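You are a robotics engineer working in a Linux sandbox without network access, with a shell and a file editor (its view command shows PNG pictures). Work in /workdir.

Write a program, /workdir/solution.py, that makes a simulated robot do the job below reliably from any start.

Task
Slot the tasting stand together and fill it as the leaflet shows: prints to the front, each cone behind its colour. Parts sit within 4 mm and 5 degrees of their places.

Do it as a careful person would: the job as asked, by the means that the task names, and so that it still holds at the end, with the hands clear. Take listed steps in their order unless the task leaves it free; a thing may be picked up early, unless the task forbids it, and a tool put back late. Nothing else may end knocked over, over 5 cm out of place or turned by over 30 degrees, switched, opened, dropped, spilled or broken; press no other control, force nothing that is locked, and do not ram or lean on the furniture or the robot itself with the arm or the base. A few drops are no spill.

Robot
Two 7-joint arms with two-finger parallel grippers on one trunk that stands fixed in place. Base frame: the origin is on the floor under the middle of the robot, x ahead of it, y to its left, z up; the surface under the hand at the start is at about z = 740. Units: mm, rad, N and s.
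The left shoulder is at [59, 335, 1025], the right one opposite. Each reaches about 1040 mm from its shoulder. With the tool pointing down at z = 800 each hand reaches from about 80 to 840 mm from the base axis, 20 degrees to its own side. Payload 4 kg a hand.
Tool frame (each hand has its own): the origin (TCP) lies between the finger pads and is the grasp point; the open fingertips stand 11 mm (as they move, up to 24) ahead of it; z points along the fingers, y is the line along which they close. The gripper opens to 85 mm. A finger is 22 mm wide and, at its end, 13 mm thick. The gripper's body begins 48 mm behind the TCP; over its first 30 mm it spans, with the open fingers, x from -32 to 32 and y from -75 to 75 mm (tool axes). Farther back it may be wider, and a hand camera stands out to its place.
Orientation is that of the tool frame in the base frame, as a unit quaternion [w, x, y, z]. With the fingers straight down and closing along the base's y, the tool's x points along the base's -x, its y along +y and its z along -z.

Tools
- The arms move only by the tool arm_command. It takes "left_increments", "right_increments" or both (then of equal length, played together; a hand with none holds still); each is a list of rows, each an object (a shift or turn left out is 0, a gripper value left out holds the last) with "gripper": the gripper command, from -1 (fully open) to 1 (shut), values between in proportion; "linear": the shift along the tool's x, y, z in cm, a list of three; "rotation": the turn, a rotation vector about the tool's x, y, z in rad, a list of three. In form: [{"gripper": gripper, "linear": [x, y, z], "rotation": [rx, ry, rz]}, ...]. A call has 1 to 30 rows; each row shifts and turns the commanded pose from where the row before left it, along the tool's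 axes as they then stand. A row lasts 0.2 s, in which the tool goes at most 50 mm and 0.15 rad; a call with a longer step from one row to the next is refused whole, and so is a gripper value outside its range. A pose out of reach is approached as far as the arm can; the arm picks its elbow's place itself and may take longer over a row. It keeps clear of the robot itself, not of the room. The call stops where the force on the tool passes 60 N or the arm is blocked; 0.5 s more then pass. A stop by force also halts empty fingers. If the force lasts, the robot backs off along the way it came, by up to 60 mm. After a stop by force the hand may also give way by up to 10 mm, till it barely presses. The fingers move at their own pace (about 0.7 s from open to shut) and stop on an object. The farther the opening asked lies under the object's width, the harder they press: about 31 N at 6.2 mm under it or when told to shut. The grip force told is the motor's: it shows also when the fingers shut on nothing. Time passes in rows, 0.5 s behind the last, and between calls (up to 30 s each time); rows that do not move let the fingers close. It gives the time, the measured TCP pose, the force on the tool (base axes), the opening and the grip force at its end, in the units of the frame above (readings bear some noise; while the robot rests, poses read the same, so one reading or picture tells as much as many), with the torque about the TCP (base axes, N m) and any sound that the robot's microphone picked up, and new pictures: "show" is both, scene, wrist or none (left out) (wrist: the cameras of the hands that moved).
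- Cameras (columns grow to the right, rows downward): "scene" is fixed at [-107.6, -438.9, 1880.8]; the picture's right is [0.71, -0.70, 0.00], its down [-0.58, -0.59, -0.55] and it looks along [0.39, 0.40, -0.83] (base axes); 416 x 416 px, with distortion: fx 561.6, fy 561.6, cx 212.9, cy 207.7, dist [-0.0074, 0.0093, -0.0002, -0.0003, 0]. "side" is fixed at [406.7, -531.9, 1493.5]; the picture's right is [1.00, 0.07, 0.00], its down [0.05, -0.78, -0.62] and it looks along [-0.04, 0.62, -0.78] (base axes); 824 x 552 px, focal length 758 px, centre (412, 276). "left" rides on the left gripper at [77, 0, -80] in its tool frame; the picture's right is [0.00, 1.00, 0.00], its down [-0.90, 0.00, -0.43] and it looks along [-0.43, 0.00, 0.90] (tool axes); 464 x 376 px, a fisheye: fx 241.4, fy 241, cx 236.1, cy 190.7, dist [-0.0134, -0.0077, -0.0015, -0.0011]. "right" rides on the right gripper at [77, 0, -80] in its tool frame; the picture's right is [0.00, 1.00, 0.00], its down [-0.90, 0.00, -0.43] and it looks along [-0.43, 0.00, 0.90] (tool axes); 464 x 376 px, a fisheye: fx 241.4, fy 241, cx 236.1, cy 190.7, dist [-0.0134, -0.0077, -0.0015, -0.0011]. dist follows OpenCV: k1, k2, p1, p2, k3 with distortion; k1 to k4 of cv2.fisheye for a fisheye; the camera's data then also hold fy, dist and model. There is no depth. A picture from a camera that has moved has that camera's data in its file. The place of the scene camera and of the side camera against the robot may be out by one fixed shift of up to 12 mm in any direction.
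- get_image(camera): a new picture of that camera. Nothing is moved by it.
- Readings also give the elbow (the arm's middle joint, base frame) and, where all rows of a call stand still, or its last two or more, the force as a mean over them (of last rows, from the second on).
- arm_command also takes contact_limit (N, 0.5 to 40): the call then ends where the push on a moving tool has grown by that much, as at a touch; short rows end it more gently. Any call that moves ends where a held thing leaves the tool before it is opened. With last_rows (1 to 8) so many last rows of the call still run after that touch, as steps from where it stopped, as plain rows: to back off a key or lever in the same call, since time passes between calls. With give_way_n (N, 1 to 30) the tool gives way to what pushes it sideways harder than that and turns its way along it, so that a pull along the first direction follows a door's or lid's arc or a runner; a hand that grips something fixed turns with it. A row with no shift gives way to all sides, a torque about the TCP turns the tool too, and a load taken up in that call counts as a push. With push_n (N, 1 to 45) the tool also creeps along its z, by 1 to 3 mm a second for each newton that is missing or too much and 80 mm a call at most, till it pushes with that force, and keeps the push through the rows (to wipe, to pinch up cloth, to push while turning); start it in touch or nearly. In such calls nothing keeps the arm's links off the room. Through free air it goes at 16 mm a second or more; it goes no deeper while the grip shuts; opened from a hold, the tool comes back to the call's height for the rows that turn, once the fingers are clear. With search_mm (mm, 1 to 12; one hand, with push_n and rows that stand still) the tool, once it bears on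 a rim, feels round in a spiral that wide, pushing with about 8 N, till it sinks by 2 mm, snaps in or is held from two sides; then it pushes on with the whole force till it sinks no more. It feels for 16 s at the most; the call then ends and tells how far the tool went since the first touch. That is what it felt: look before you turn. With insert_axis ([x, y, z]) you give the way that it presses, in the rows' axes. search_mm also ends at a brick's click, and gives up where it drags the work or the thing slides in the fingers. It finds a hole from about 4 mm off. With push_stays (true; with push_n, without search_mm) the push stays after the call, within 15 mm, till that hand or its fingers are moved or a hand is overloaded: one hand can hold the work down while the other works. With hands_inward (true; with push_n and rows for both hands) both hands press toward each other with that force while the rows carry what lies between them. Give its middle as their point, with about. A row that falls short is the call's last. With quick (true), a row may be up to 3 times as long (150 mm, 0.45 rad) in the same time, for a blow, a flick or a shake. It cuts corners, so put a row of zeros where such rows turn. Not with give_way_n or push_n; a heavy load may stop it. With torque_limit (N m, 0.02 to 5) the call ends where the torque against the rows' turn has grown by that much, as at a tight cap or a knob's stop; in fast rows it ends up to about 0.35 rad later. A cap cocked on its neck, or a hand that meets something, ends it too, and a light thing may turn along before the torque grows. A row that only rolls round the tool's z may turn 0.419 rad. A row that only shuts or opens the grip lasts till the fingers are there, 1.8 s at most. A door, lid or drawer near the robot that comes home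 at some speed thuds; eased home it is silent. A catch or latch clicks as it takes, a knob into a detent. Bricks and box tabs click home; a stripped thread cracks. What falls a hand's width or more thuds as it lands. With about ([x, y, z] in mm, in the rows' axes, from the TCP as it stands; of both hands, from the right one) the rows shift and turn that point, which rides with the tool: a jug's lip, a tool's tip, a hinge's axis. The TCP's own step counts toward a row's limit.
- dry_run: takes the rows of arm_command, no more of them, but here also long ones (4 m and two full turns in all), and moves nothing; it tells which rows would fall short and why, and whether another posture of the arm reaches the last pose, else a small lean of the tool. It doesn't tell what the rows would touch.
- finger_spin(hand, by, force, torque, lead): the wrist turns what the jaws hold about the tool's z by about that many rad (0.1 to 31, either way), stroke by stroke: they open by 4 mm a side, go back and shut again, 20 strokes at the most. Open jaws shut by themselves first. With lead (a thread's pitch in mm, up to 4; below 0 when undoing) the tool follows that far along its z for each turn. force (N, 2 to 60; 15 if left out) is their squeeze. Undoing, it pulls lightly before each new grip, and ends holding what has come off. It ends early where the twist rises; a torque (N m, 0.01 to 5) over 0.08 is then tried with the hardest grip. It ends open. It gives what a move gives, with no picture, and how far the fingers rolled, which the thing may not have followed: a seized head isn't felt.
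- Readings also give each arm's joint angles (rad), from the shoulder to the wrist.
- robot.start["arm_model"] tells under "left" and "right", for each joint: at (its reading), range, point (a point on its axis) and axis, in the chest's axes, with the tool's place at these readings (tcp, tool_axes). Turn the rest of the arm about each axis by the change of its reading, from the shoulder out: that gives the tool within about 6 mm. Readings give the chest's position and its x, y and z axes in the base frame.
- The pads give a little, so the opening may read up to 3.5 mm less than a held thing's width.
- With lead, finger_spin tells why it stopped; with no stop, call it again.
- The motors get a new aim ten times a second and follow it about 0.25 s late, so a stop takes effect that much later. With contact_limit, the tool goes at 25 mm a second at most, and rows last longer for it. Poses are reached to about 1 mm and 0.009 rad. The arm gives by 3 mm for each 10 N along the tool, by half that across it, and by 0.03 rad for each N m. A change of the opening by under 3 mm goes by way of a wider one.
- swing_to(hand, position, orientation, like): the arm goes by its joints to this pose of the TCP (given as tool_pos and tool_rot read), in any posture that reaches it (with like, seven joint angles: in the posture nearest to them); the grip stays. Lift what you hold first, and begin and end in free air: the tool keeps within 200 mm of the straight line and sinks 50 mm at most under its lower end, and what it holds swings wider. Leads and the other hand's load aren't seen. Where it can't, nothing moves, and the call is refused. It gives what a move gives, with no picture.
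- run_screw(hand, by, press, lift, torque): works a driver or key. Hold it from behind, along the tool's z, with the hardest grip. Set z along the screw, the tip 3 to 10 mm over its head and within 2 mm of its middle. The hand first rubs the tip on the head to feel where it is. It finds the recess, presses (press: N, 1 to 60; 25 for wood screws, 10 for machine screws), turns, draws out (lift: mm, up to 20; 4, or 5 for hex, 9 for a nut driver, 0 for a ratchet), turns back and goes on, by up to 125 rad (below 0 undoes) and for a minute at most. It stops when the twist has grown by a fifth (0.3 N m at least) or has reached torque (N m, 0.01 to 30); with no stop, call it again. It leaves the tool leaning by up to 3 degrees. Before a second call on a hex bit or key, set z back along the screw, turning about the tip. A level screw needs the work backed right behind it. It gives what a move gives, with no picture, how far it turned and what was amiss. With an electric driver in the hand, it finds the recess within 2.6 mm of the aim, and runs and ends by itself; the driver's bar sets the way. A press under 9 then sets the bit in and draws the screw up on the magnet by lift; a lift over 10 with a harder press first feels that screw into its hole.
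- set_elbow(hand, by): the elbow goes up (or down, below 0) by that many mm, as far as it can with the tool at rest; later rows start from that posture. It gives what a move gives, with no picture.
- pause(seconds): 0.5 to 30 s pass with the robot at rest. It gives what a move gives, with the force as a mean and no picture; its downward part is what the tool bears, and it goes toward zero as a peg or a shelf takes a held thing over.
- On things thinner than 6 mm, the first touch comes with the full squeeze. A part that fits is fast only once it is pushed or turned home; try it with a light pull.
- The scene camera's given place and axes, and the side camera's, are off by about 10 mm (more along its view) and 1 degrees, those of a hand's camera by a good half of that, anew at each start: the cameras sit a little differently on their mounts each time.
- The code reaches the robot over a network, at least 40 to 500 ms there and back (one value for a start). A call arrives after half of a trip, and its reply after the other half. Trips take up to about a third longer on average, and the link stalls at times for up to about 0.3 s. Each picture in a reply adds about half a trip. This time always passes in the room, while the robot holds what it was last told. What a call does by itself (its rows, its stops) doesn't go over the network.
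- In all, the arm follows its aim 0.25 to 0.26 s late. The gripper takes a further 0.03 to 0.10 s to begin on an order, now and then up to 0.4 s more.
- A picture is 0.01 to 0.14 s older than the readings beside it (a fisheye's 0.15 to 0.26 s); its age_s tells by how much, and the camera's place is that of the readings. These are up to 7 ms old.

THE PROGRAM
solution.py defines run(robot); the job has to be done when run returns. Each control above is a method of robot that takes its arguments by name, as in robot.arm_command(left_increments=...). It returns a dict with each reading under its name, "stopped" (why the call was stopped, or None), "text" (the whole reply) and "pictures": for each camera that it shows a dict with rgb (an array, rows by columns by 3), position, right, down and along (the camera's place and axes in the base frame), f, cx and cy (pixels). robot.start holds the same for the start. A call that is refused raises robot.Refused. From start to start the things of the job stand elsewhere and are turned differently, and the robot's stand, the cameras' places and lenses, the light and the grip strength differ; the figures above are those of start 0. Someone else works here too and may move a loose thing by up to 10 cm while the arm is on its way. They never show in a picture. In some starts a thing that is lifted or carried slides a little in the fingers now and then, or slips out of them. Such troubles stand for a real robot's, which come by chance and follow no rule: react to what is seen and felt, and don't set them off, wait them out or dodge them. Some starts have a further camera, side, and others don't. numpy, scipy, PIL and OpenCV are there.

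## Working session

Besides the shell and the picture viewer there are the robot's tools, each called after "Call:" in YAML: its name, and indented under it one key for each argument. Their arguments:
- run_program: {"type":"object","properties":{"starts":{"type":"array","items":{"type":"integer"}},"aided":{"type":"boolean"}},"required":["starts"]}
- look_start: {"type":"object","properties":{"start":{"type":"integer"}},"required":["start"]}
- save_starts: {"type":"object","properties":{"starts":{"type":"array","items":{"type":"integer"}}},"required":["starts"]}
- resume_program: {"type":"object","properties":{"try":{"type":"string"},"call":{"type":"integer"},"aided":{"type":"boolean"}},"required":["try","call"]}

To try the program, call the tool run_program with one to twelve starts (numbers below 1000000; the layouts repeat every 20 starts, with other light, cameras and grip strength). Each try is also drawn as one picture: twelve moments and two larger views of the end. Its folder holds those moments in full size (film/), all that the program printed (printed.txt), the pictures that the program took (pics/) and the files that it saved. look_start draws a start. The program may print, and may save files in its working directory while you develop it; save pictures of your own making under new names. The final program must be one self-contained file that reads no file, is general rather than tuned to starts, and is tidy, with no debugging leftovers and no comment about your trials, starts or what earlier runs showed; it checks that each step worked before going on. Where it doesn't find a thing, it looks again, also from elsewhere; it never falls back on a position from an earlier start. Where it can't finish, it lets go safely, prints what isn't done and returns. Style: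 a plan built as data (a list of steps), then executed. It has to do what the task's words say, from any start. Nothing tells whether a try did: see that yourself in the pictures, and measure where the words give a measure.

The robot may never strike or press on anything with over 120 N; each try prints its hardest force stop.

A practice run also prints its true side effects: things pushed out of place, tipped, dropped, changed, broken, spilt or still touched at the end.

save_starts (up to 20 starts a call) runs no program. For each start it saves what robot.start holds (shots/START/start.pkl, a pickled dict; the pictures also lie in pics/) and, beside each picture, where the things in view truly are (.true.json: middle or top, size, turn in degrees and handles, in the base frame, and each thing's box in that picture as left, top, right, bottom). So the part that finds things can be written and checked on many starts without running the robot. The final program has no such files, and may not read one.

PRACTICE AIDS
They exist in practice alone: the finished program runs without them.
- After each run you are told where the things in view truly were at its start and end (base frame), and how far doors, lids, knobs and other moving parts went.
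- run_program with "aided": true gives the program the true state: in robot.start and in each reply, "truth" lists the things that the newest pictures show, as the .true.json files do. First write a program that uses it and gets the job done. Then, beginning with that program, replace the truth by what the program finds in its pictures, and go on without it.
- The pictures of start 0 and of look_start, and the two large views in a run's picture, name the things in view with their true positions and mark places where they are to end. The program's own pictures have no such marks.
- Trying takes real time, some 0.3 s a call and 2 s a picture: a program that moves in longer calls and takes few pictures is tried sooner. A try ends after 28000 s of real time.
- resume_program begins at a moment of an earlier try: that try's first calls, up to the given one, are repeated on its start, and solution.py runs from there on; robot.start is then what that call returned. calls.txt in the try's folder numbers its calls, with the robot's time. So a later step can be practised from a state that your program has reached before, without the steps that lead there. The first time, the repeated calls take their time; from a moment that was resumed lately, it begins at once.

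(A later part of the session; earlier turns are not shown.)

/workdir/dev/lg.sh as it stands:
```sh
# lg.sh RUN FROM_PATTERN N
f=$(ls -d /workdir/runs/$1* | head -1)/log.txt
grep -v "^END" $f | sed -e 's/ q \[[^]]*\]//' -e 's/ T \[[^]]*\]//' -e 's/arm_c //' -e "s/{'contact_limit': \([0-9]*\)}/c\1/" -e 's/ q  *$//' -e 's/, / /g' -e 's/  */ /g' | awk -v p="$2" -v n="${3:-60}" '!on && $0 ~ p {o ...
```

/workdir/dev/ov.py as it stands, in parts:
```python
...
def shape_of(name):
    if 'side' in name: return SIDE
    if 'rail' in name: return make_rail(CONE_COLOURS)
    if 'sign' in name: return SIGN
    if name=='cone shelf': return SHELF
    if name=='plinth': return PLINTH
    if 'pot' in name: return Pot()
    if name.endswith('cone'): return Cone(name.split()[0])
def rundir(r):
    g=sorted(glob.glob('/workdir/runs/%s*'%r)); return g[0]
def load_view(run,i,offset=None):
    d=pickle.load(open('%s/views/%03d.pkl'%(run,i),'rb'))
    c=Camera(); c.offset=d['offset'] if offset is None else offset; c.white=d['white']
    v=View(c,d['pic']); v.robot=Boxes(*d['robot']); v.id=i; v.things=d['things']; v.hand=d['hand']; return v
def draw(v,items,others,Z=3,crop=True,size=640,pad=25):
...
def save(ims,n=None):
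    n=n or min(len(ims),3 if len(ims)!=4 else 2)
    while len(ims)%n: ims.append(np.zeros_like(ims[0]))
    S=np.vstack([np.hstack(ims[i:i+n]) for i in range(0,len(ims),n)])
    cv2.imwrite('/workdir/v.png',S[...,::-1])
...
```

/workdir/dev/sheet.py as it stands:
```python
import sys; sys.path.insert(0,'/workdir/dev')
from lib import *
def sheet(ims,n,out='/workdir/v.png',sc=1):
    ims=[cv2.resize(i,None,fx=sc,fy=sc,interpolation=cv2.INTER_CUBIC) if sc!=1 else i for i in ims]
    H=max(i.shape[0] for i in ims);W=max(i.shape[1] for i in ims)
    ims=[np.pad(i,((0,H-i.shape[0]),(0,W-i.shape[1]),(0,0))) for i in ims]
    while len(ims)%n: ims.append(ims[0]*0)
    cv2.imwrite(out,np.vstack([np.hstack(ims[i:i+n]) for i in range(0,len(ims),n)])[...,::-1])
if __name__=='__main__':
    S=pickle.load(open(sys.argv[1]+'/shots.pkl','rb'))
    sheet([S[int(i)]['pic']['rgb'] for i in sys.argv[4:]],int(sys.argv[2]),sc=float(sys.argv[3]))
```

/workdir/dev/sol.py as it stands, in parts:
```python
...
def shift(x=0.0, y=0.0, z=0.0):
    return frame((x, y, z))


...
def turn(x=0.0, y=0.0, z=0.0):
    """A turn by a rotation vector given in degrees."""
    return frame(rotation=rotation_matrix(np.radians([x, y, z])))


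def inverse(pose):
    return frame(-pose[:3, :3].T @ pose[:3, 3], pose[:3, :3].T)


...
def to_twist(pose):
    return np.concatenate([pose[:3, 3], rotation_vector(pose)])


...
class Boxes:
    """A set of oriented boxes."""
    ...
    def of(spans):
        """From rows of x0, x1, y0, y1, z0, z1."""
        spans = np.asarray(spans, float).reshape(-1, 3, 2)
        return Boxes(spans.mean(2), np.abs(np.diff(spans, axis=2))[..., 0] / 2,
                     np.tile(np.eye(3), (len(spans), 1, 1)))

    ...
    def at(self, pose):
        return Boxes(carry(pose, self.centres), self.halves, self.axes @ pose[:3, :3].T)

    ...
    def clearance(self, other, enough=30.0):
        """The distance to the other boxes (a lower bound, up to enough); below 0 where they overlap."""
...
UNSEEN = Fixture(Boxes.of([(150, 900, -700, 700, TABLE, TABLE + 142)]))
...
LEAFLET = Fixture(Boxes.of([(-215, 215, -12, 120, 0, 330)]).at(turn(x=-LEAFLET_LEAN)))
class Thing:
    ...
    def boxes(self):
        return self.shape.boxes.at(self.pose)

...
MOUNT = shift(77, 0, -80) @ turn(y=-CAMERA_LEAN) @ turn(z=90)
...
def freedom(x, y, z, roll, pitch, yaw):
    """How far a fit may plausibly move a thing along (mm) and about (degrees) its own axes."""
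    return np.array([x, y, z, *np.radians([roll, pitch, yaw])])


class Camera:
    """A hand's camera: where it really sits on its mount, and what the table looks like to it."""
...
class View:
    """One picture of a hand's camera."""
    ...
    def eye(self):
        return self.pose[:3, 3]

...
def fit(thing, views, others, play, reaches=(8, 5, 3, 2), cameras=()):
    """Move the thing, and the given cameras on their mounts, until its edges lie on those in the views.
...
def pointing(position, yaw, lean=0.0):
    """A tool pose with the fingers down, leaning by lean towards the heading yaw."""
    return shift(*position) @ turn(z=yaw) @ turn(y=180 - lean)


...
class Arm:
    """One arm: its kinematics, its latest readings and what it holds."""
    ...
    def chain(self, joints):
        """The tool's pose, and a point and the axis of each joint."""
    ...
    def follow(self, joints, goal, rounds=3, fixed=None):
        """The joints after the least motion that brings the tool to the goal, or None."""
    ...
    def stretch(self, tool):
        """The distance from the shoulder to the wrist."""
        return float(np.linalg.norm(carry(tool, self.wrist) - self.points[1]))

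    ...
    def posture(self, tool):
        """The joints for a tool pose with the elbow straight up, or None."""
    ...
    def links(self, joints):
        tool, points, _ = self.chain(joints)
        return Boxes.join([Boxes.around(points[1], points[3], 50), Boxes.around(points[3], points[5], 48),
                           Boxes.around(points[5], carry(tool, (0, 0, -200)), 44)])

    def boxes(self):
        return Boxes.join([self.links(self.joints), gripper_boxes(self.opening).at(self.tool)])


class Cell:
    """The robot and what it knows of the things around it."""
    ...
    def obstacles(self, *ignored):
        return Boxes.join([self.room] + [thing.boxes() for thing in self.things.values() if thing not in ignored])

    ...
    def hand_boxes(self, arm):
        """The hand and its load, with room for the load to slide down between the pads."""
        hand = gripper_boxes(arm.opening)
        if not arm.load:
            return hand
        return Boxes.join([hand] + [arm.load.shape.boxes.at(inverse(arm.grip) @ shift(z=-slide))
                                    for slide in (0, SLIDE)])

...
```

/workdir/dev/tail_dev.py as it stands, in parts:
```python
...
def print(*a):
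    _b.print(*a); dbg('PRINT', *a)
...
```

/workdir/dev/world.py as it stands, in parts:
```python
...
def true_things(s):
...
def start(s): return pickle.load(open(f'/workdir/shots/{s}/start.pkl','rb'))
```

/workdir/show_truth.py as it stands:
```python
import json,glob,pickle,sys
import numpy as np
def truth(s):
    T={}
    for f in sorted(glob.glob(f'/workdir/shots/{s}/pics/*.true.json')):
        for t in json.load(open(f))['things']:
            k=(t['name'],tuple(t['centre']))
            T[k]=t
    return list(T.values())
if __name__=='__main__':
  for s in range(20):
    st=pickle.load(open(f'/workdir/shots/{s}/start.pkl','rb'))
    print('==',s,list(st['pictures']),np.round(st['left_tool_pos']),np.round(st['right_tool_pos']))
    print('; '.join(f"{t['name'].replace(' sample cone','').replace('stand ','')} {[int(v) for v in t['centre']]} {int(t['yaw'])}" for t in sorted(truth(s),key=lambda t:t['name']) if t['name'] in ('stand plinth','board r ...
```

```bash
cd /workdir/dev; cat /tmp/f1 | grep -v "^The stand"; for s in 0 1 3 4 5; do echo == $s; grep -E "search|fit#.*cone |labels" ../runs/013_start$s/log.txt | head -14 | cut -c1-200 | sed -e 's/ d \[.*\]//' ; done | grep -v -E "brown|ink|wood" | cut -c1-170| head -70; echo; cat ../runs/013_start2/log.txt | cut -c1-170 | head -30
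```

```text
19 ok l0.9 l0.9 l0.8 l0.9 l0.9 r0.9 r0.9 r0.9 r0.9 r0.8 sim 464s calls 148 cpu 43s q3 1.2
16 ok l0.8 r0.9 l0.8 l0.8 l0.9 l0.9 r0.8 r0.9 r0.9 r0.8 r0.8 sim 509s calls 165 cpu 79s q3 1.3
9 ok l0.9 l0.8 l0.8 l0.8 l0.9 r0.7 r0.9 l0.7 r0.8 r0.9 sim 496s calls 160 cpu 90s q3 1.2
18 ok l0.8 l0.9 l0.8 l- l0.8 r0.9 r0.9 l0.9 l0.9 l0.9 sim 508s calls 159 cpu 103s q3 1.3
17 ok l0.9 l0.9 l0.7 r0.8 l0.9 r0.9 r0.9 l0.9 r0.9 l0.9 sim 517s calls 163 cpu 107s q3 2.0
6 ok l0.7 l0.9 l0.8 r0.7 l0.8 r0.9 r0.9 l0.9 r0.9 r0.9 sim 525s calls 163 cpu 108s q3 1.2
7 ok l0.7 l0.9 l0.8 r0.8 l0.9 r0.9 r0.9 r0.9 r0.9 l0.9 sim 496s calls 156 cpu 63s q3 1.1
8 ok l0.7 l0.9 l0.7 r0.7 l0.8 r0.9 r0.9 l0.9 r0.9 r0.8 sim 497s calls 158 cpu 113s q3 1.4
== 0
  search red 0.96 [532.0 328.0 740.0|-76.0 t0.0] 4.1s
  fit#3 cone shelf [0, 1, 2, 3, 4, 5, 6, 7, 8, 9, 10, 11] [260.2 317.3 754.4|93.9 t0.1] 0.79/111 0.94/212 0.95/20 0.00/0 0.67/108 0.77/167 0.64/45 0.94/17 0.00/0 0.65
  search red 1.10 [560.0 224.0 740.0|0.0 t0.0] 1.3s
  fit#4 red cone [0, 1, 2, 3, 4, 5, 6, 7, 8, 9, 10, 11] [557.1 219.1 755.4|-0.0 t0.4] 0.23/78 0.27/78 0.00/23 0.00/0 0.00/0 0.55/40 0.30/10 0.00/18 0.00/0 0.00/0 0.46
  search yellow 0.56 [413.1 439.1 740.0|0.0 t0.0] 0.7s
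  fit#5 yellow cone [0, 1, 2, 3, 4, 5, 6, 7, 8, 9, 10, 11] [417.5 446.4 755.7|-0.0 t0.3] 0.00/0 0.37/78 0.00/0 0.00/0 0.00/0 0.33/3 0.00/0 0.00/0 0.00/0 0.00/0 0.00/0
  search green 0.24 [409.1 275.1 740.0|0.0 t0.0] 0.6s
  search red 1.10 [560.0 224.0 740.0|0.0 t0.0] 1.5s
  fit#6 red cone [0, 1, 2, 3, 4, 5, 6, 7, 8, 9, 10, 11, 12] [557.0 219.1 755.3|-0.0 t0.2] 0.18/78 0.26/78 0.00/23 0.00/0 0.00/0 0.55/40 0.30/10 0.00/18 0.00/0 0.00/0 
  search yellow 0.41 [413.0 455.1 740.0|0.0 t0.0] 0.6s
  fit#7 yellow cone [0, 1, 2, 3, 4, 5, 6, 7, 8, 9, 10, 11, 12] [417.7 454.8 755.5|0.0 t0.2] 0.00/0 0.35/78 0.00/0 0.00/0 0.00/0 0.00/0 0.00/0 0.00/0 0.00/0 0.00/0 0.0
== 1
  search red 0.65 [620.0 336.0 740.0|-80.0 t0.0] 4.4s
  fit#3 cone shelf [0, 1, 2, 3, 4, 5, 6, 7, 8, 9, 10, 11] [377.4 234.0 753.9|78.4 t0.1] 0.81/209 1.00/212 0.00/0 0.00/0 0.50/42 0.82/136 0.58/118 1.00/2 0.00/0 0.55/6
  search red 1.08 [708.0 368.0 740.0|0.0 t0.0] 1.3s
  fit#4 red cone [0, 1, 2, 3, 4, 5, 6, 7, 8, 9, 10, 11] [708.4 367.6 755.5|0.0 t0.0] 0.27/11 0.00/0 0.31/26 0.00/0 0.00/0 0.00/0 0.00/0 0.11/35 0.00/0 0.00/0 0.00/0 0
  search yellow 0.74 [544.4 555.6 740.0|0.0 t0.0] 0.6s
  fit#5 yellow cone [0, 1, 2, 3, 4, 5, 6, 7, 8, 9, 10, 11] [550.9 558.0 755.7|-0.0 t0.2] 0.00/0 0.35/55 0.00/0 0.00/0 0.00/0 0.00/0 0.00/0 0.00/0 0.00/0 0.00/0 0.38/1
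  search green 0.18 [500.4 287.6 740.0|0.0 t0.0] 0.6s
  search red 1.10 [708.0 368.0 740.0|0.0 t0.0] 1.5s
  fit#6 red cone [0, 1, 2, 3, 4, 5, 6, 7, 8, 9, 10, 11, 12] [708.3 367.2 755.5|0.0 t0.0] 0.27/11 0.00/0 0.27/26 0.00/0 0.00/0 0.00/0 0.00/0 0.14/35 0.00/0 0.00/0 0.00
  search yellow 0.74 [544.3 555.2 740.0|0.0 t0.0] 0.6s
  fit#7 yellow cone [0, 1, 2, 3, 4, 5, 6, 7, 8, 9, 10, 11, 12] [550.9 557.2 755.7|-0.0 t0.2] 0.00/0 0.36/55 0.00/0 0.00/0 0.00/0 0.00/0 0.00/0 0.00/0 0.00/0 0.00/0 0.
== 3
  search red 0.71 [652.0 268.0 740.0|-84.0 t0.0] 4.5s
  fit#3 cone shelf [0, 1, 2, 3, 4, 5, 6, 7, 8, 9, 10, 11] [428.5 227.1 753.9|93.4 t0.1] 0.98/212 0.80/211 0.89/36 0.20/5 0.55/103 0.76/157 0.65/122 0.80/55 0.00/0 0.5
  search red 1.09 [748.0 372.0 740.0|0.0 t0.0] 1.4s
  fit#4 red cone [0, 1, 2, 3, 4, 5, 6, 7, 8, 9, 10, 11] [743.9 372.6 755.5|0.0 t0.0] 0.33/9 0.00/1 0.25/28 0.00/0 0.00/0 0.00/0 0.00/0 0.30/46 0.00/0 0.00/0 0.00/0 0.
  search yellow 0.64 [579.9 516.6 740.0|0.0 t0.0] 0.7s
  fit#5 yellow cone [0, 1, 2, 3, 4, 5, 6, 7, 8, 9, 10, 11] [582.2 515.5 755.5|0.0 t0.1] 0.34/38 0.00/0 0.00/0 0.00/0 0.00/0 0.00/0 0.00/0 0.00/0 0.00/0 0.00/0 0.41/17
  search green 0.20 [527.9 240.6 740.0|0.0 t0.0] 0.6s
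  search red 1.04 [752.0 360.0 740.0|0.0 t0.0] 1.4s
  fit#6 red cone [0, 1, 2, 3, 4, 5, 6, 7, 8, 9, 10, 11, 12] [751.9 360.7 755.5|0.0 t0.1] 0.00/7 0.00/0 0.30/27 0.00/0 0.00/0 0.00/0 0.00/0 0.21/58 0.00/0 0.00/0 0.00/
  search yellow 0.76 [615.9 512.7 740.0|0.0 t0.0] 0.6s
  fit#7 yellow cone [0, 1, 2, 3, 4, 5, 6, 7, 8, 9, 10, 11, 12] [614.1 513.8 755.5|-0.0 t0.0] 0.14/7 0.00/0 0.00/0 0.00/0 0.00/0 0.00/0 0.00/0 0.00/0 0.00/0 0.00/0 0.1
== 4
  search red 0.88 [568.0 256.0 740.0|-92.0 t0.0] 4.5s
  fit#3 cone shelf [0, 1, 2, 3, 4, 5, 6, 7, 8, 9, 10, 11] [321.1 264.1 754.0|99.4 t0.1] 0.96/206 0.96/176 1.00/2 0.00/0 0.45/42 0.45/53 0.58/65 1.00/3 0.00/0 0.43/60 
  search red 0.96 [468.0 -312.0 740.0|0.0 t0.0] 1.3s
  fit#4 red cone [0, 1, 2, 3, 4, 5, 6, 7, 8, 9, 10, 11] [468.4 -315.6 755.6|-0.0 t0.1] 0.84/37 0.71/73 0.74/54 0.00/0 0.71/78 1.00/17 0.00/0 0.88/58 0.00/0 0.77/78 0.
  search yellow 0.33 [692.4 -331.6 740.0|0.0 t0.0] 0.6s
  fit#5 yellow cone [0, 1, 2, 3, 4, 5, 6, 7, 8, 9, 10, 11] [691.6 -333.3 755.5|-0.0 t0.0] 0.00/0 0.00/0 0.00/0 0.25/4 0.12/8 0.00/0 0.00/0 0.00/1 0.33/3 0.17/12 0.00/
  search red 0.97 [576.0 380.0 740.0|0.0 t0.0] 1.4s
  fit#6 red cone [0, 1, 2, 3, 4, 5, 6, 7, 8, 9, 10, 11, 12] [575.1 383.2 755.5|0.0 t0.0] 0.00/0 0.52/23 0.00/0 0.00/0 0.00/0 0.00/0 0.00/0 0.00/0 0.00/0 0.00/0 0.00/0
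  search yellow 0.75 [527.1 515.2 740.0|0.0 t0.0] 0.6s
  fit#7 yellow cone [0, 1, 2, 3, 4, 5, 6, 7, 8, 9, 10, 11, 12] [527.0 517.6 755.6|0.0 t0.1] 0.40/72 0.00/0 0.00/0 0.00/0 0.00/0 0.00/0 0.00/0 0.00/0 0.00/0 0.00/0 0.0
  search green 0.00 [439.1 239.2 740.0|0.0 t0.0] 0.7s
== 5
  search red 0.66 [596.0 296.0 740.0|-80.0 t0.0] 4.3s
  fit#3 cone shelf [0, 1, 2, 3, 4, 5, 6, 7, 8, 9, 10, 11] [369.8 212.0 754.1|79.0 t0.0] 0.80/211 1.00/206 0.00/0 0.87/23 0.39/23 0.78/128 0.64/138 0.00/0 0.00/0 0.58/
  search red 1.12 [568.0 -272.0 740.0|0.0 t0.0] 1.3s
  fit#4 red cone [0, 1, 2, 3, 4, 5, 6, 7, 8, 9, 10, 11] [568.2 -278.2 755.3|0.0 t0.3] 0.47/78 0.79/78 0.86/49 0.00/0 0.78/78 0.00/0 0.00/0 0.76/37 0.00/0 0.74/78 0.00
  search yellow 0.85 [416.2 -262.2 740.0|0.0 t0.0] 0.7s
  fit#5 yellow cone [0, 1, 2, 3, 4, 5, 6, 7, 8, 9, 10, 11] [416.9 -263.4 755.6|0.0 t0.1] 0.68/78 0.70/70 0.00/0 0.00/0 0.00/0 0.78/18 0.00/0 0.00/0 1.00/14 0.00/0 0.8
  search green 1.04 [640.2 -282.2 740.0|0.0 t0.0] 0.6s
  fit#6 green cone [0, 1, 2, 3, 4, 5, 6, 7, 8, 9, 10, 11] [643.8 -285.2 755.4|0.0 t0.3] 0.63/78 0.78/23 0.79/78 0.00/0 0.67/66 0.00/0 0.00/0 0.85/73 0.00/0 0.69/67 0.
  search blue 0.93 [492.2 -266.2 740.0|0.0 t0.0] 0.7s
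  fit#7 blue cone [0, 1, 2, 3, 4, 5, 6, 7, 8, 9, 10, 11] [492.7 -270.6 756.1|0.0 t0.3] 0.54/78 0.81/78 1.00/9 0.00/0 0.65/23 0.92/26 0.00/0 0.00/0 0.88/16 0.73/37 0.9
  search picks 1.28 [432.0 -52.0 740.0|0.0 t0.0] 13.7s

#1 1s arm_c l 2  [491.4, 232.4, 1054.9] F [1.3, 0.0, -0.5] T [0.01, 0.03, -0.01] w 85.4 0.0 q  
#2 2s arm_c r 2  [511.1, -184.8, 1035.1] F [-0.3, 0.5, -0.2] T [-0.01, 0.01, 0.02] w 85.2 0.1 q  
#3 4s arm_c r 6  [399.9, -190.3, 1080.9] F [0.2, 0.2, 0.0] T [-0.03, 0.02, 0.0] w 85.2 0.1 q  
#4 5s arm_c r 2  [400.1, -190.2, 1080.8] F [-0.3, -0.7, 1.0] T [-0.01, 0.01, 0.04] w 85.2 0.0 q  
look 0 right [399.9 -190.3 1080.7|180.0 t10.0]
#5 7s arm_c l 6  [401.2, 189.4, 1080.0] F [0.1, 0.5, 0.0] T [0.0, 0.04, 0.0] w 85.4 0.1 q  
#6 8s arm_c l 2  [401.4, 189.5, 1079.9] F [0.0, -0.3, 0.2] T [0.02, 0.0, -0.03] w 85.4 0.0 q  
look 1 left [401.2 189.2 1079.7|-179.9 t9.9]
  search brown 0.63 [400.0 -28.0 740.0|92.0 t0.0] 0.5s
  fit#0 plinth [0, 1] [396.8 -33.1 740.4|92.4 t0.1] d [-5.   3.4  0.4  0.  -0.1  0.4] 0.74/204 0.05/204
#7 15s arm_c r 30  [290.0, -639.8, 1088.8] F [-0.3, 0.0, 0.6] T [0.02, -0.04, -0.03] w 85.2 0.0 q [-1.1, 0.2, -0.2, 1.5, 0.0, 1.4, 0.0] 
#8 16s arm_c r 2  [290.1, -639.3, 1088.8] F [-1.1, 0.6, 0.3] T [0.01, 0.0, -0.03] w 85.2 0.1 q  
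#9 20s arm_c l 12  [344.2, -35.0, 918.4] F [0.7, 0.6, 0.2] T [0.01, -0.04, 0.02] w 85.4 0.0 q [0.8, 0.4, -0.4, 1.8, 0.5, 0.9, 1.7] 
#10 21s arm_c l 2  [344.3, -35.0, 918.7] F [-0.1, 0.8, 0.0] T [-0.04, -0.01, -0.01] w 85.4 0.1 q  
look 2 left [343.8 -34.9 918.4|179.8 t14.9]
#11 25s arm_c l 19  [396.9, 28.3, 914.8] F [-0.6, 1.0, -0.8] T [-0.03, 0.05, 0.0] w 85.4 0.1 q [0.2, 0.4, -0.4, 2.0, -0.4, 0.6, 1.4] 
#12 26s arm_c l 2  [396.9, 28.1, 914.7] F [0.3, -0.7, -0.2] T [-0.01, -0.02, -0.01] w 85.4 0.2 q  
look 3 left [396.7 28.0 914.6|-89.8 t24.7]
#13 30s arm_c l 17  [378.7, -123.1, 925.7] F [-0.9, -0.2, 1.1] T [-0.01, -0.02, 0.0] w 85.4 0.1 q [1.4, 0.7, 0.6, 1.4, -0.3, 1.1, -0.8] 
#14 32s arm_c l 2  [378.8, -123.1, 925.9] F [0.0, 0.3, 0.1] T [-0.01, 0.0, 0.0] w 85.4 0.1 q  
look 4 left [378.7 -122.9 925.7|0.2 t10.1]
  fit#1 plinth [2, 3, 4] [397.1 -35.7 739.5|-88.5 t0.1] d [ 2.6  0.1 -0.9 -0.   0.  -1. ] 0.31/204 0.48/196 0.40/191
PRINT Stopped: the plinth isn't where it was. Not done: the whole job.
END unseen things [0.0 0.0 0.0|0.0 t0.0]
END plinth [397.1 -35.7 739.5|-88.5 t0.1]
END leaflet [511.0 -33.1 740.0|-90.0 t0.0]
END mount left [ 0.47  0.06 -6.39  0.08 -2.72  5.71] [197.45 206.53 201.05]
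END mount right [0. 0. 0. 0. 0. 0.] [193.72 198.12 189.06]
END real 87s cpu 50s
```

View /workdir/runs/013_start5/film.png

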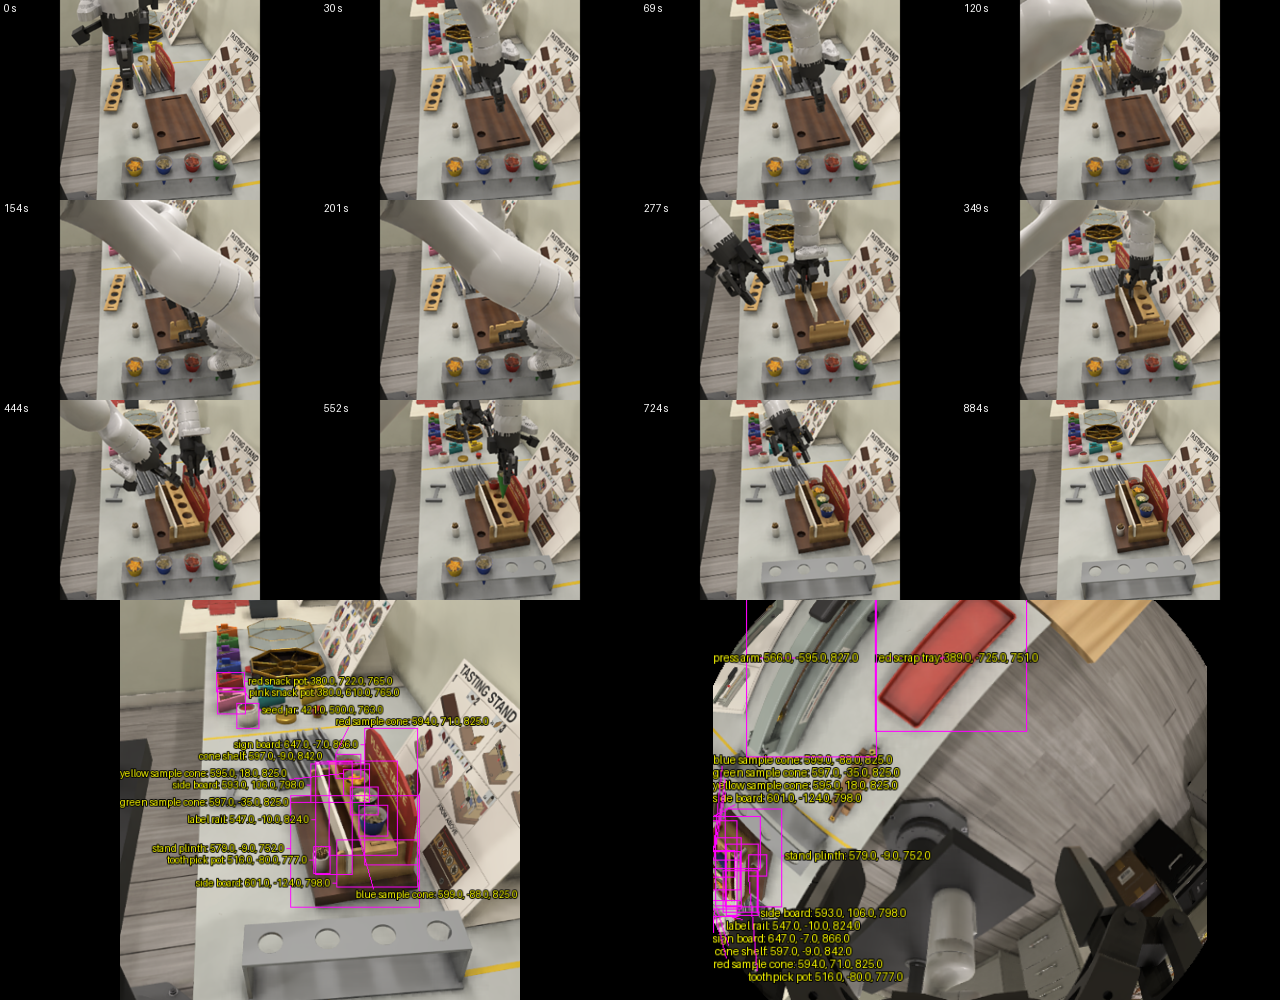

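```bash
cd /workdir/dev; export OMP_NUM_THREADS=1; grep -B7 -A1 labels ../runs/013_start5/log.txt | cut -c1-200; python3 - <<'E'
from ov import *
ims=[]
run=rundir('013_start5'); F=pickle.load(open(run+'/fits.pkl','rb'))
k=[i for i,f in enumerate(F) if f[0]=='label rail'][0]
name,ids,p0,p1,oth,play,offs=F[k]; v=load_view(run,ids[0],offs[0])
ims.append(draw(v,[(Thing(name,shape_of(name),p1),(0,255,255))],Boxes(*oth),crop=False,size=500))
run=rundir('013_start2'); F=pickle.load(open(run+'/fits.pkl','rb'))
for k in (0,1):
    name,ids,p0,p1,oth,play,offs=F[k]
    for i,o in zip(ids,offs):
        v=load_view(run,i,o); ims.append(draw(v,[(Thing(name,shape_of(name),p1),(0,255,255))],Boxes(*oth),crop=False,size=500))
        print(i,v.hand,{k:np.round(x,3) for k,x in v.lens.items() if k in ('f','fy','cx','cy','dist')})
save(ims)
E
```

```text
#33 107s arm_c l 17  [489.0, 285.0, 957.7] F [-0.1, 0.1, -0.4] T [-0.02, 0.0, 0.0] w 85.1 0.0 q [-0.2, 0.2, -0.5, 2.0, 0.4, 0.6, -0.6] 
#34 108s arm_c l 2  [488.9, 285.2, 957.9] F [0.5, 0.9, 0.2] T [-0.01, 0.01, 0.0] w 85.1 0.1 q  
look 12 left [488.8 285.0 957.8|7.8 t19.9]
  fit#9 sign board [12] [599.7 299.5 745.6|-82.1 t0.3] d [ 0.6  0.9 -0.4  0.3  0.   0. ] 0.94/103
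  fit#10 rear side board [12] [558.0 293.5 745.5|-82.1 t0.4] d [ 0.8  0.9 -0.4  0.3  0.   0. ] 0.62/140
  fit#11 front side board [12] [511.8 287.2 745.6|-81.9 t2.7] d [ 0.6 -3.8 -0.3 -2.7  0.   0.1] 0.85/142
  fit#12 label rail [12] [474.1 282.0 745.6|-82.1 t0.3] d [ 0.6  0.2 -0.2 -0.4 -0.   0. ] 0.92/89
labels [[0.0, 0.0, 0.0, 0.0], [0.0, 0.0, 0.0, 0.0], [0.0, 0.0, 0.0, 0.0], [0.0, 0.0, 0.0, 0.0]] sign 0.2335023283958435 0.6918731927871704
STEP front side board
0 right {'f': np.float64(241.4), 'cx': np.float64(236.1), 'cy': np.float64(190.7), 'fy': np.float64(241.0), 'dist': array([-0.013, -0.008, -0.002, -0.001])}
1 left {'f': np.float64(241.4), 'cx': np.float64(236.1), 'cy': np.float64(190.7), 'fy': np.float64(241.0), 'dist': array([-0.013, -0.008, -0.002, -0.001])}
2 left {'f': np.float64(241.4), 'cx': np.float64(236.1), 'cy': np.float64(190.7), 'fy': np.float64(241.0), 'dist': array([-0.013, -0.008, -0.002, -0.001])}
3 left {'f': np.float64(241.4), 'cx': np.float64(236.1), 'cy': np.float64(190.7), 'fy': np.float64(241.0), 'dist': array([-0.013, -0.008, -0.002, -0.001])}
4 left {'f': np.float64(241.4), 'cx': np.float64(236.1), 'cy': np.float64(190.7), 'fy': np.float64(241.0), 'dist': array([-0.013, -0.008, -0.002, -0.001])}
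```

View /workdir/v.png

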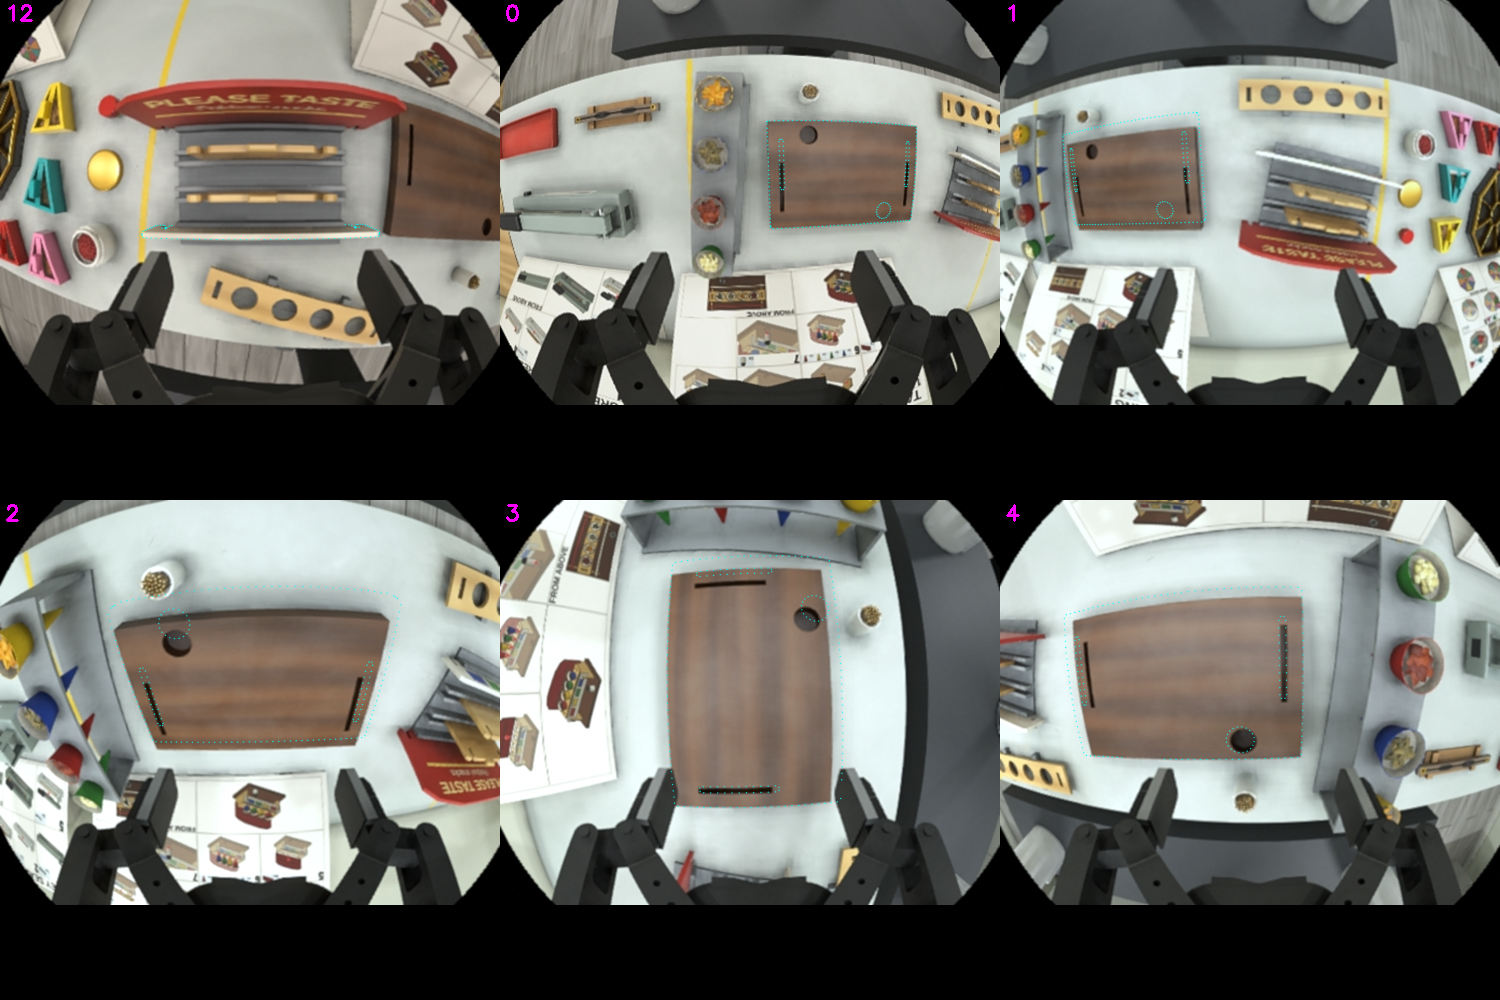

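```bash
cd /workdir/dev; export OMP_NUM_THREADS=1; cat > cal3.py <<'E'
from ov import *
from world import true_things,start
import sol
np.set_printoptions(suppress=True,precision=2,linewidth=200)
run=rundir('013_start2'); cam=Camera()
vs=[load_view(run,i,np.eye(4)) for i in (1,2,3,4)]; cam.white=vs[0].camera.white
for v in vs: v.camera=cam
pl=true_things(2)['plinth']
sol.MOUNT_PLAY=np.array([15,15,15,.03,.03,.03])
print(fit(pl,vs,Boxes.of([]),freedom(.5,.5,.5,.1,.1,.5),(30,20,12,8,5,3,2),[cam]), to_twist(cam.offset)*[1,1,1,57.3,57.3,57.3])
for s in range(20):
    st=start(s); o=[]
    for n in ('left','right'):
        a=Arm(n,st); p=st['pictures'][n]; v=View(a.camera,p)
        o.append(to_twist(inverse(MOUNT)@inverse(a.tool)@v.given)*[1,1,1,57.3,57.3,57.3])
    if np.abs(o).max()>0.8: print(s,*o)
E
python3 cal3.py; grep "END mount" ../runs/0{09,11,13}*/log.txt | sed 's/.*runs.//' | cut -c1-100
```

```text
[(0.9950980392156863, 204), (1.0, 204), (1.0, 190), (1.0, 198)] [ -2.9   -9.09 -24.17   0.08   0.62  -0.24]
2 [ 0.   -0.41  9.22  0.09 -0.08 -0.06] [-0.9   0.78 -0.57  0.15 -0.05 -0.01]
3 [-0.3  -0.44  0.23  0.15  0.08 -0.07] [ 0.5   0.69  3.65  0.12  0.08 -0.08]
4 [ 0.05 -0.26  0.54 -0.05  0.01  0.  ] [-0.4   0.96 -0.71  0.01  0.07 -0.09]
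5 [ 0.1   0.02  0.89 -0.01 -0.02 -0.03] [ 0.16 -0.21 -1.05  0.04 -0.09 -0.02]
9 [-0.1  -0.39  0.59  0.   -0.06  0.02] [-0.6   0.85 -0.15  0.04 -0.05  0.03]
11 [-0.3  -0.22  0.45 -0.01  0.09  0.01] [-0.43 -7.27 -0.44  0.04  0.04  0.07]
12 [ 0.25 -0.26  0.54  0.09  0.07  0.03] [-0.5   0.07 -0.85  0.06  0.1  -0.01]
19 [ 0.3  -0.17  0.58 -0.06 -0.04 -0.08] [-0.7   0.02 -0.83 -0.05 -0.02 -0.04]
009_start11/log.txt:END mount left [  7.96   1.09   7.93   2.12 -11.22  -1.69] [207.21 192.59 167.16
009_start11/log.txt:END mount right [ 2.83 15.21  7.09 -5.56  2.53 13.94] [216.9  197.52 168.41]
009_start16/log.txt:END mount left [-3.78  2.22 -6.26 -2.42 -4.   11.83] [193.59 195.19 193.13]
009_start16/log.txt:END mount right [  1.93   8.01   9.16  -1.18 -11.32   3.48] [202.7  207.93 198.8
009_start18/log.txt:END mount left [  5.17   1.47  -3.62 -11.11   1.79   3.99] [174.62 168.23 162.2 
009_start18/log.txt:END mount right [-4.56 -1.19 -3.2  -0.35  1.31 -1.36] [200.69 199.15 185.96]
009_start19/log.txt:END mount left [ 4.58 -0.02 -7.04  0.24  0.27 -1.9 ] [178.69 169.74 157.19]
009_start19/log.txt:END mount right [-1.52  4.21 -2.2  -4.6   7.15 11.3 ] [188.27 186.34 181.92]
009_start7/log.txt:END mount left [ 1.65  0.75 -5.94 -5.87 10.96  3.36] [198.8  194.84 193.08]
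009_start7/log.txt:END mount right [-1.85 -4.02  2.41 -3.27  3.7   2.19] [193.79 202.01 203.03]
009_start9/log.txt:END mount left [-2.95 -2.3   0.94  2.34 -6.51  5.38] [190.8  192.16 188.6 ]
009_start9/log.txt:END mount right [ 3.18  0.99 -1.56 -0.08  3.6  12.71] [191.28 195.12 190.47]
011_start0/log.txt:END mount left [-3.28 -4.58  0.03  7.83 -5.14 -7.46] [169.76 166.92 156.29]
011_start0/log.txt:END mount right [ 2.64 -0.04  5.68 -0.94  3.22 -0.46] [182.67 174.5  161.  ]
011_start7/log.txt:END mount left [ 1.97  1.05 -5.82 -5.05  9.07  8.86] [209.69 204.94 202.78]
011_start7/log.txt:END mount right [-1.71 -4.09  2.32 -3.64  2.98  7.47] [185.87 193.81 194.59]
013_start0/log.txt:END mount left [-3.46 -5.11 -0.34  5.98 -5.25 -5.45] [169.85 167.   156.32]
013_start0/log.txt:END mount right [ 1.74 -0.44  5.82 -3.01  6.82  2.11] [182.51 174.5  161.06]
013_start1/log.txt:END mount left [-0.83  4.01  4.47 -5.49 -0.44  2.06] [158.89 161.89 152.07]
013_start1/log.txt:END mount right [-0.27 -0.32  6.68 -3.18 -2.49 -3.54] [168.54 165.1  151.  ]
013_start2/log.txt:END mount left [ 0.47  0.06 -6.39  0.08 -2.72  5.71] [197.45 206.53 201.05]
013_start2/log.txt:END mount right [0. 0. 0. 0. 0. 0.] [193.72 198.12 189.06]
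013_start3/log.txt:END mount left [ -1.29   0.75   6.87 -15.25   6.64   1.1 ] [144.02 146.5  147.12]
013_start3/log.txt:END mount right [ -0.14   2.12 -17.09 -11.12   5.1   -0.88] [158.36 163.43 165.92
013_start4/log.txt:END mount left [ 3.83  5.74  3.52 -4.87 -2.16  6.04] [182.51 173.68 162.26]
013_start4/log.txt:END mount right [ 1.89  2.56 -0.44 -4.4  -1.65  1.94] [208.47 200.3  187.56]
013_start5/log.txt:END mount left [-4.28  3.76  5.58  4.53 -2.69  3.01] [174.9  175.66 166.06]
013_start5/log.txt:END mount right [ 1.82  2.17 12.04 -3.91 10.16  7.68] [174.13 174.66 165.65]
```

```bash
cd /workdir/dev; export OMP_NUM_THREADS=1; cat > stuck.py <<'E'
from ov import *
from world import start
import types,sol
from collections import Counter
np.set_printoptions(suppress=True,precision=2,linewidth=200)
cell=Cell(types.SimpleNamespace(start=start(2))); L,R=cell.arms
v=load_view(rundir('013_start2'),4)
L.tool=v.tool; L.joints=L.follow(np.array([1.4, 0.7, 0.6, 1.4, -0.3, 1.1, -0.8]),L.tool,20); print(L.joints)
R.tool=pointing((290,-640,1090),130); R.joints=R.posture(R.tool)
cell.things={'unseen things':Thing('unseen things',UNSEEN,np.eye(4)),'leaflet':Thing('leaflet',LEAFLET,shift(511,-33,740)@turn(z=-90))}
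print('hand',cell.hand_boxes(L).at(L.tool).clearance(cell.obstacles()),'links',[L.links(L.joints)[i:i+1].clearance(cell.room,100) for i in range(3)], L.boxes().clearance(R.boxes(),200), L.stretch(L.tool))
print(L.chain(L.joints)[1])
E
python3 stuck.py
```

```text
[ 1.4   0.67  0.62  1.45 -0.27  1.02 -0.78]
hand 22.805155383413535 links [-10.117093207038934, -20.77940998206215, 100] 196.87884315694077 563.5972916673297
[[  59.87  330.02  896.6 ]
 [  65.2   330.92 1025.  ]
 [  93.24  202.81 1189.66]
 [ 110.49   69.96 1351.93]
 [ 249.31  -58.91 1264.93]
 [ 322.16 -122.69 1221.87]
 [ 351.14 -122.67 1056.9 ]]
```

```bash
cd /workdir/dev; grep -E "^STEP|choice|off |short|SEATED|TROUBLE|early|leans|END real" ../runs/013_start5/log.txt | cut -c1-150 | tr -s ' ' | awk '/^STEP/{printf "\n"} {printf "%s;", $0}' | cut -c1-520; echo; bash lg.sh 013_start5 "STEP yellow" 48 150
```

```text
STEP front side board; choice left 4.4 [-0.26 0. -0.97] 56.0; off [ 4.34 -2.05 23.59 -0.68 -0.87 -0.15]; off [ 0.29 -0.52 -0.68 0.01 0.41 -0.21]; short 0.4 [1.05 0.31]; SEATED front side board True [ 1.16 -0.11 0.7 -0.13 -0.07 0.06];
STEP rear side board; choice left 1.2 [ 0. 0. -1.] 56.0; off [-1.6 -0.21 21.72 -0.88 -0.15 0.03]; off [-0.13 -0.28 0.35 0.25 0.4 0.14]; short -0.4 [ 0.22 -0.31]; SEATED rear side board True [-0.26 -0.14 1.25 -0.14 0.27 -0.2 ];
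STEP label rail; choice left 0.0 [-0. 0. -1.] 48; leans [-0.13 -0.8 ]; off [-1.61 -0.32 22.49 0.59 -0.03 0.21]; leans [-0.08 -0.79]; off [ 0.68 -0.5 0.68 0.01 -0.11 0.14]; short 0.8 [ 0.54 -0.66]; SEATED label rail True [-0.13 -1.07 1.54 -1.18 -0.26 0.04];
STEP cone shelf; choice right 2.7 [ 0. 0. -1.] 38.0; leans [ 0.48 -0.42]; off [-0.54 -1.72 23.98 -0.22 0.07 -0.75]; leans [ 0.24 -0. ]; off [ 0.75 -0.18 0.74 0.27 -0.08 0.06]; short 1.3 [-0.62 -0.15]; SEATED cone shelf True [-0.47 -0.06 1.16 0.01 -0.34 0.04];
STEP sign board; choice left 2.5 [ 0.5 -0. -0.87] 61; leans [-0.39 -0. ]; off [ 0.92 0.68 20. 0.16 0.22 -0. ]; leans [-0.62 -0.17]; off [0.63 0.21 1.28 0.25 0.27 0.05]; short 1.2 [ 1.54 -0.12]; SEATED sign board True [-0.42 -0.55 0.57 0.21 -0.06 -0.28];
STEP red cone; choice right 1.7 [-0.26 0. -0.97] 45.0; off [-2.57 -3.28 21.89 -0.56 0.38 0.05]; off [-0.49 0.59 0.02 0.43 -0.28 -0.09]; early 0.0; SEATED red cone True [-0.18 -1.68 1.36 0.75 -0.09 0. ];
STEP green cone; choice right 0.7 [ 0. 0. -1.] 45.0; off [-1.05 0.48 25.66 -0.87 0.21 -0.32]; off [ 0.28 0.14 -0.3 0.08 0.27 0.14]; early 0.0; SEATED green cone True [ 0.33 -0.33 1.55 0.22 -0.2 -0. ];
STEP yellow cone; choice right 7.7 [ 0. 0. -1.] 33.0; off [-1.56 -0.78 21.49 -0.22 -0.3 0.17]; off [ 0.83 0.15 -0.05 -0.15 -0.91 0.12]; early 13.244656170341104; SEATED yellow cone True [ 0.46 -0.56 0.87 0.69 -1.08 0. ];
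STEP blue cone; choice right 6.0 [ 0. 0. -1.] 33.0; off [ 0.21 -0.37 22.32 -0.38 0.03 0.09]; off [ 0. -0.22 0.12 -0.2 -0.39 0.12]; early 12.717477160382597; SEATED blue cone True [ 0.34 -0.85 1.59 0.1 -0.23 -0. ];
STEP toothpick pot; choice left 1.2 [-0.26 0. -0.97] 62; off [ 1.37 0.79 21.16 -0.35 -1.28 -0.18]; off [-0.63 0.98 0.85 0.27 -0.31 0.55]; short 13.5 [-0.24 -0.28]; off [ 0.01 -0.27 0.83 0.2 -0. -0.38]; short -2.4 [-0.49 1.63]; SEATED toothpick pot True [ 1.01 1.22 11.5 -0.02 0.03 0. ];TROUBLE Trouble("the toothpick pot doesn't sit right"); choice left 1.2 [-0.26 0. -0.97] 62; off [ 3.44 1.88 7. -0.06 -1.05 -0.14]; off [ 0.71 0.22 0.71 0. -0.96 0. ]; short -1.5 [ 0.41 -0.7 ]; SEATED toothpick pot True [ 0.12 1.07 -2

STEP yellow cone
 choice right 7.7 [ 0. 0. -1.] 33.0
#240 590s r 16 [417.1 -262.1 921.7] F [-1.2 0.4 0.7] w 56.0 0.1 
#241 591s r 2 [417.2 -262.0 921.6] F [0.0 -0.1 0.4] w 56.0 0.1
 fit#198 yellow cone [68] [415.8 -263.8 754.9|75.0 t0.2] d [-0.7 0.9 -0.7 0. 0.1 0. ] 0.70/54
#242 593s r 5 c6 [416.7 -264.1 898.1] F [0.1 -0.8 -0.3] w 56.0 0.0
#243 594s r 2 [416.6 -264.1 898.2] F [-0.2 -0.3 0.5] w 56.0 0.1
 fit#199 yellow cone [69] [415.7 -263.6 754.5|75.0 t0.5] d [ 0.2 0.2 -0.3 0.1 0.3 0. ] 0.80/54
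#244 595s r 5 c6 [417.3 -262.4 878.1] F [-0.3 0.4 0.4] w 56.0 0.1
#245 597s r 7 c5 [416.5 -262.4 864.7] F [0.4 0.6 -0.2] w 56.0 0.0
#246 599s r 5 [417.5 -262.4 865.9] F [-1.1 0.0 1.6] w 44.7 32.9
#247 605s r 24 c12 [417.6 -262.3 951.9] F [0.1 0.2 -0.1] w 44.7 33.2 
#248 612s l 24 [291.8 639.4 1090.6] F [0.1 -0.2 0.7] w 85.3 0.0 
#249 617s r 23 [597.8 15.0 978.8] F [-0.3 0.6 -0.8] w 44.7 33.6 
#250 622s l 22 [562.2 143.5 1000.6] F [1.0 0.5 -1.1] w 85.3 0.0 
#251 623s r 2 [597.8 15.0 979.3] F [-0.6 -0.3 -0.2] w 44.7 33.3
#252 624s l 2 [562.1 143.7 1000.5] F [0.2 -0.7 0.2] w 85.3 0.1
 fit#200 plinth [70 71] [579.7 -13.4 738.3|-87.6 t0.0] d [ 1.1 0.2 -0.1 0. 0. -0.1] 0.73/52 0.99/100
 fit#201 yellow cone [70 71] [598.3 15.1 868.3|-162.4 t0.4] d [-0.2 0.2 0.5 -0.2 -0.4 -0. ] 0.50/70 0.89/62
 fit#202 yellow cone [70 71] [594.1 13.9 868.0|-162.4 t3.3] d [-6.3 -0. 0.4 -0.2 2.6 0. ] 0.50/70 0.38/63
 fit#203 yellow cone [70 71] [602.2 16.4 868.4|-162.4 t2.3] d [ 6. 0.1 0.6 -0.1 -3.8 -0. ] 0.68/68 0.56/63
 fit#204 yellow cone [70 71] [598.3 15.1 868.3|-162.4 t0.4] d [-0.2 0.2 6.5 -0.3 -0.4 -0. ] 0.51/70 0.89/62
 fit#205 yellow cone [70 71] [589.9 12.5 864.5|-162.4 t5.6] d [-1.5 0. 2.3 -0.2 0.3 0. ] 0.22/68 0.29/62
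 fit#206 yellow cone [70 71] [606.1 17.8 864.6|-162.4 t5.5] d [ 1.7 -0.1 2.4 0.1 -0.6 0. ] 0.32/68 0.27/63
 fit#207 yellow cone [70 71] [596.4 14.7 857.2|-162.4 t0.4] d [ 1.7 0. 1.4 0.3 0. -0. ] 0.34/70 0.44/62
 fit#208 yellow cone [70 71] [587.8 11.9 857.2|-162.4 t5.3] d [ 0.5 0. 0.8 -0.1 0.6 0. ] 0.26/70 0.21/63
 fit#209 yellow cone [70 71] [606.7 18.0 855.3|-162.4 t6.6] d [ 1.4 -0. -0.9 0.2 0.5 -0. ] 0.11/71 0.39/62
 fit#210 yellow cone [70 71] [594.4 14.0 849.5|-162.4 t0.2] d [ 3.8 0. -0.3 -0. -0.3 0. ] 0.33/75 0.43/70
 fit#211 yellow cone [70 71] [588.4 12.1 848.8|-162.4 t4.4] d [-0.4 0. -1.5 -0.2 1.5 -0. ] 0.37/75 0.30/69
 fit#212 yellow cone [70 71] [606.5 17.9 851.5|-162.4 t6.8] d [ 1.4 -0. 1.3 0.1 0.6 -0. ] 0.16/74 0.34/68
 fit#213 yellow cone [70 71] [597.6 15.0 844.0|-162.4 t1.8] d [ 0.6 0.1 0.2 -0.2 1.6 -0. ] 0.17/78 0.31/68
 fit#214 yellow cone [70 71] [587.3 11.7 843.2|-162.4 t4.9] d [ 0.8 0. -1.2 -0. 1. 0. ] 0.24/78 0.27/70
 fit#215 yellow cone [70 71] [607.3 18.1 844.2|-162.4 t5.6] d [ 0.8 -0. -0.1 0. -0.5 0. ] 0.21/78 0.21/68
 fit#216 yellow cone [70 71] [597.3 15.0 871.9|-162.4 t1.3] d [ 0.8 -0.1 -3.9 0. -1.4 -0. ] 0.44/70 0.53/62
 fit#217 yellow cone [70 71] [591.3 13.0 877.0|-162.4 t5.9] d [-3.2 0. 1. 0. 0. -0. ] 0.29/65 0.35/52
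 fit#218 yellow cone [70 71] [607.5 18.1 874.6|-162.4 t6.2] d [ 0.7 0.1 -1.8 -0.1 0.1 0. ] 0.18/67 0.28/61
 off [-1.56 -0.78 21.49 -0.22 -0.3 0.17]
#253 627s r 5 c6 [595.3 14.8 959.2] F [-1.0 -0.1 0.1] w 44.7 32.6
#254 628s r 3 c6 [596.2 13.5 957.7] F [-0.4 0.7 -0.9] w 44.7 33.4
#255 629s r 2 [596.3 13.5 957.9] F [0.3 0.3 0.8] w 44.7 33.0
#256 630s l 2 [562.1 143.8 1000.5] F [-0.3 0.3 -0.6] w 85.3 0.1
 fit#219 plinth [72 73] [579.8 -13.4 738.3|-87.5 t0.0] d [ 0.1 0.1 -0. 0. 0. 0. ] 0.86/44 0.96/113
```

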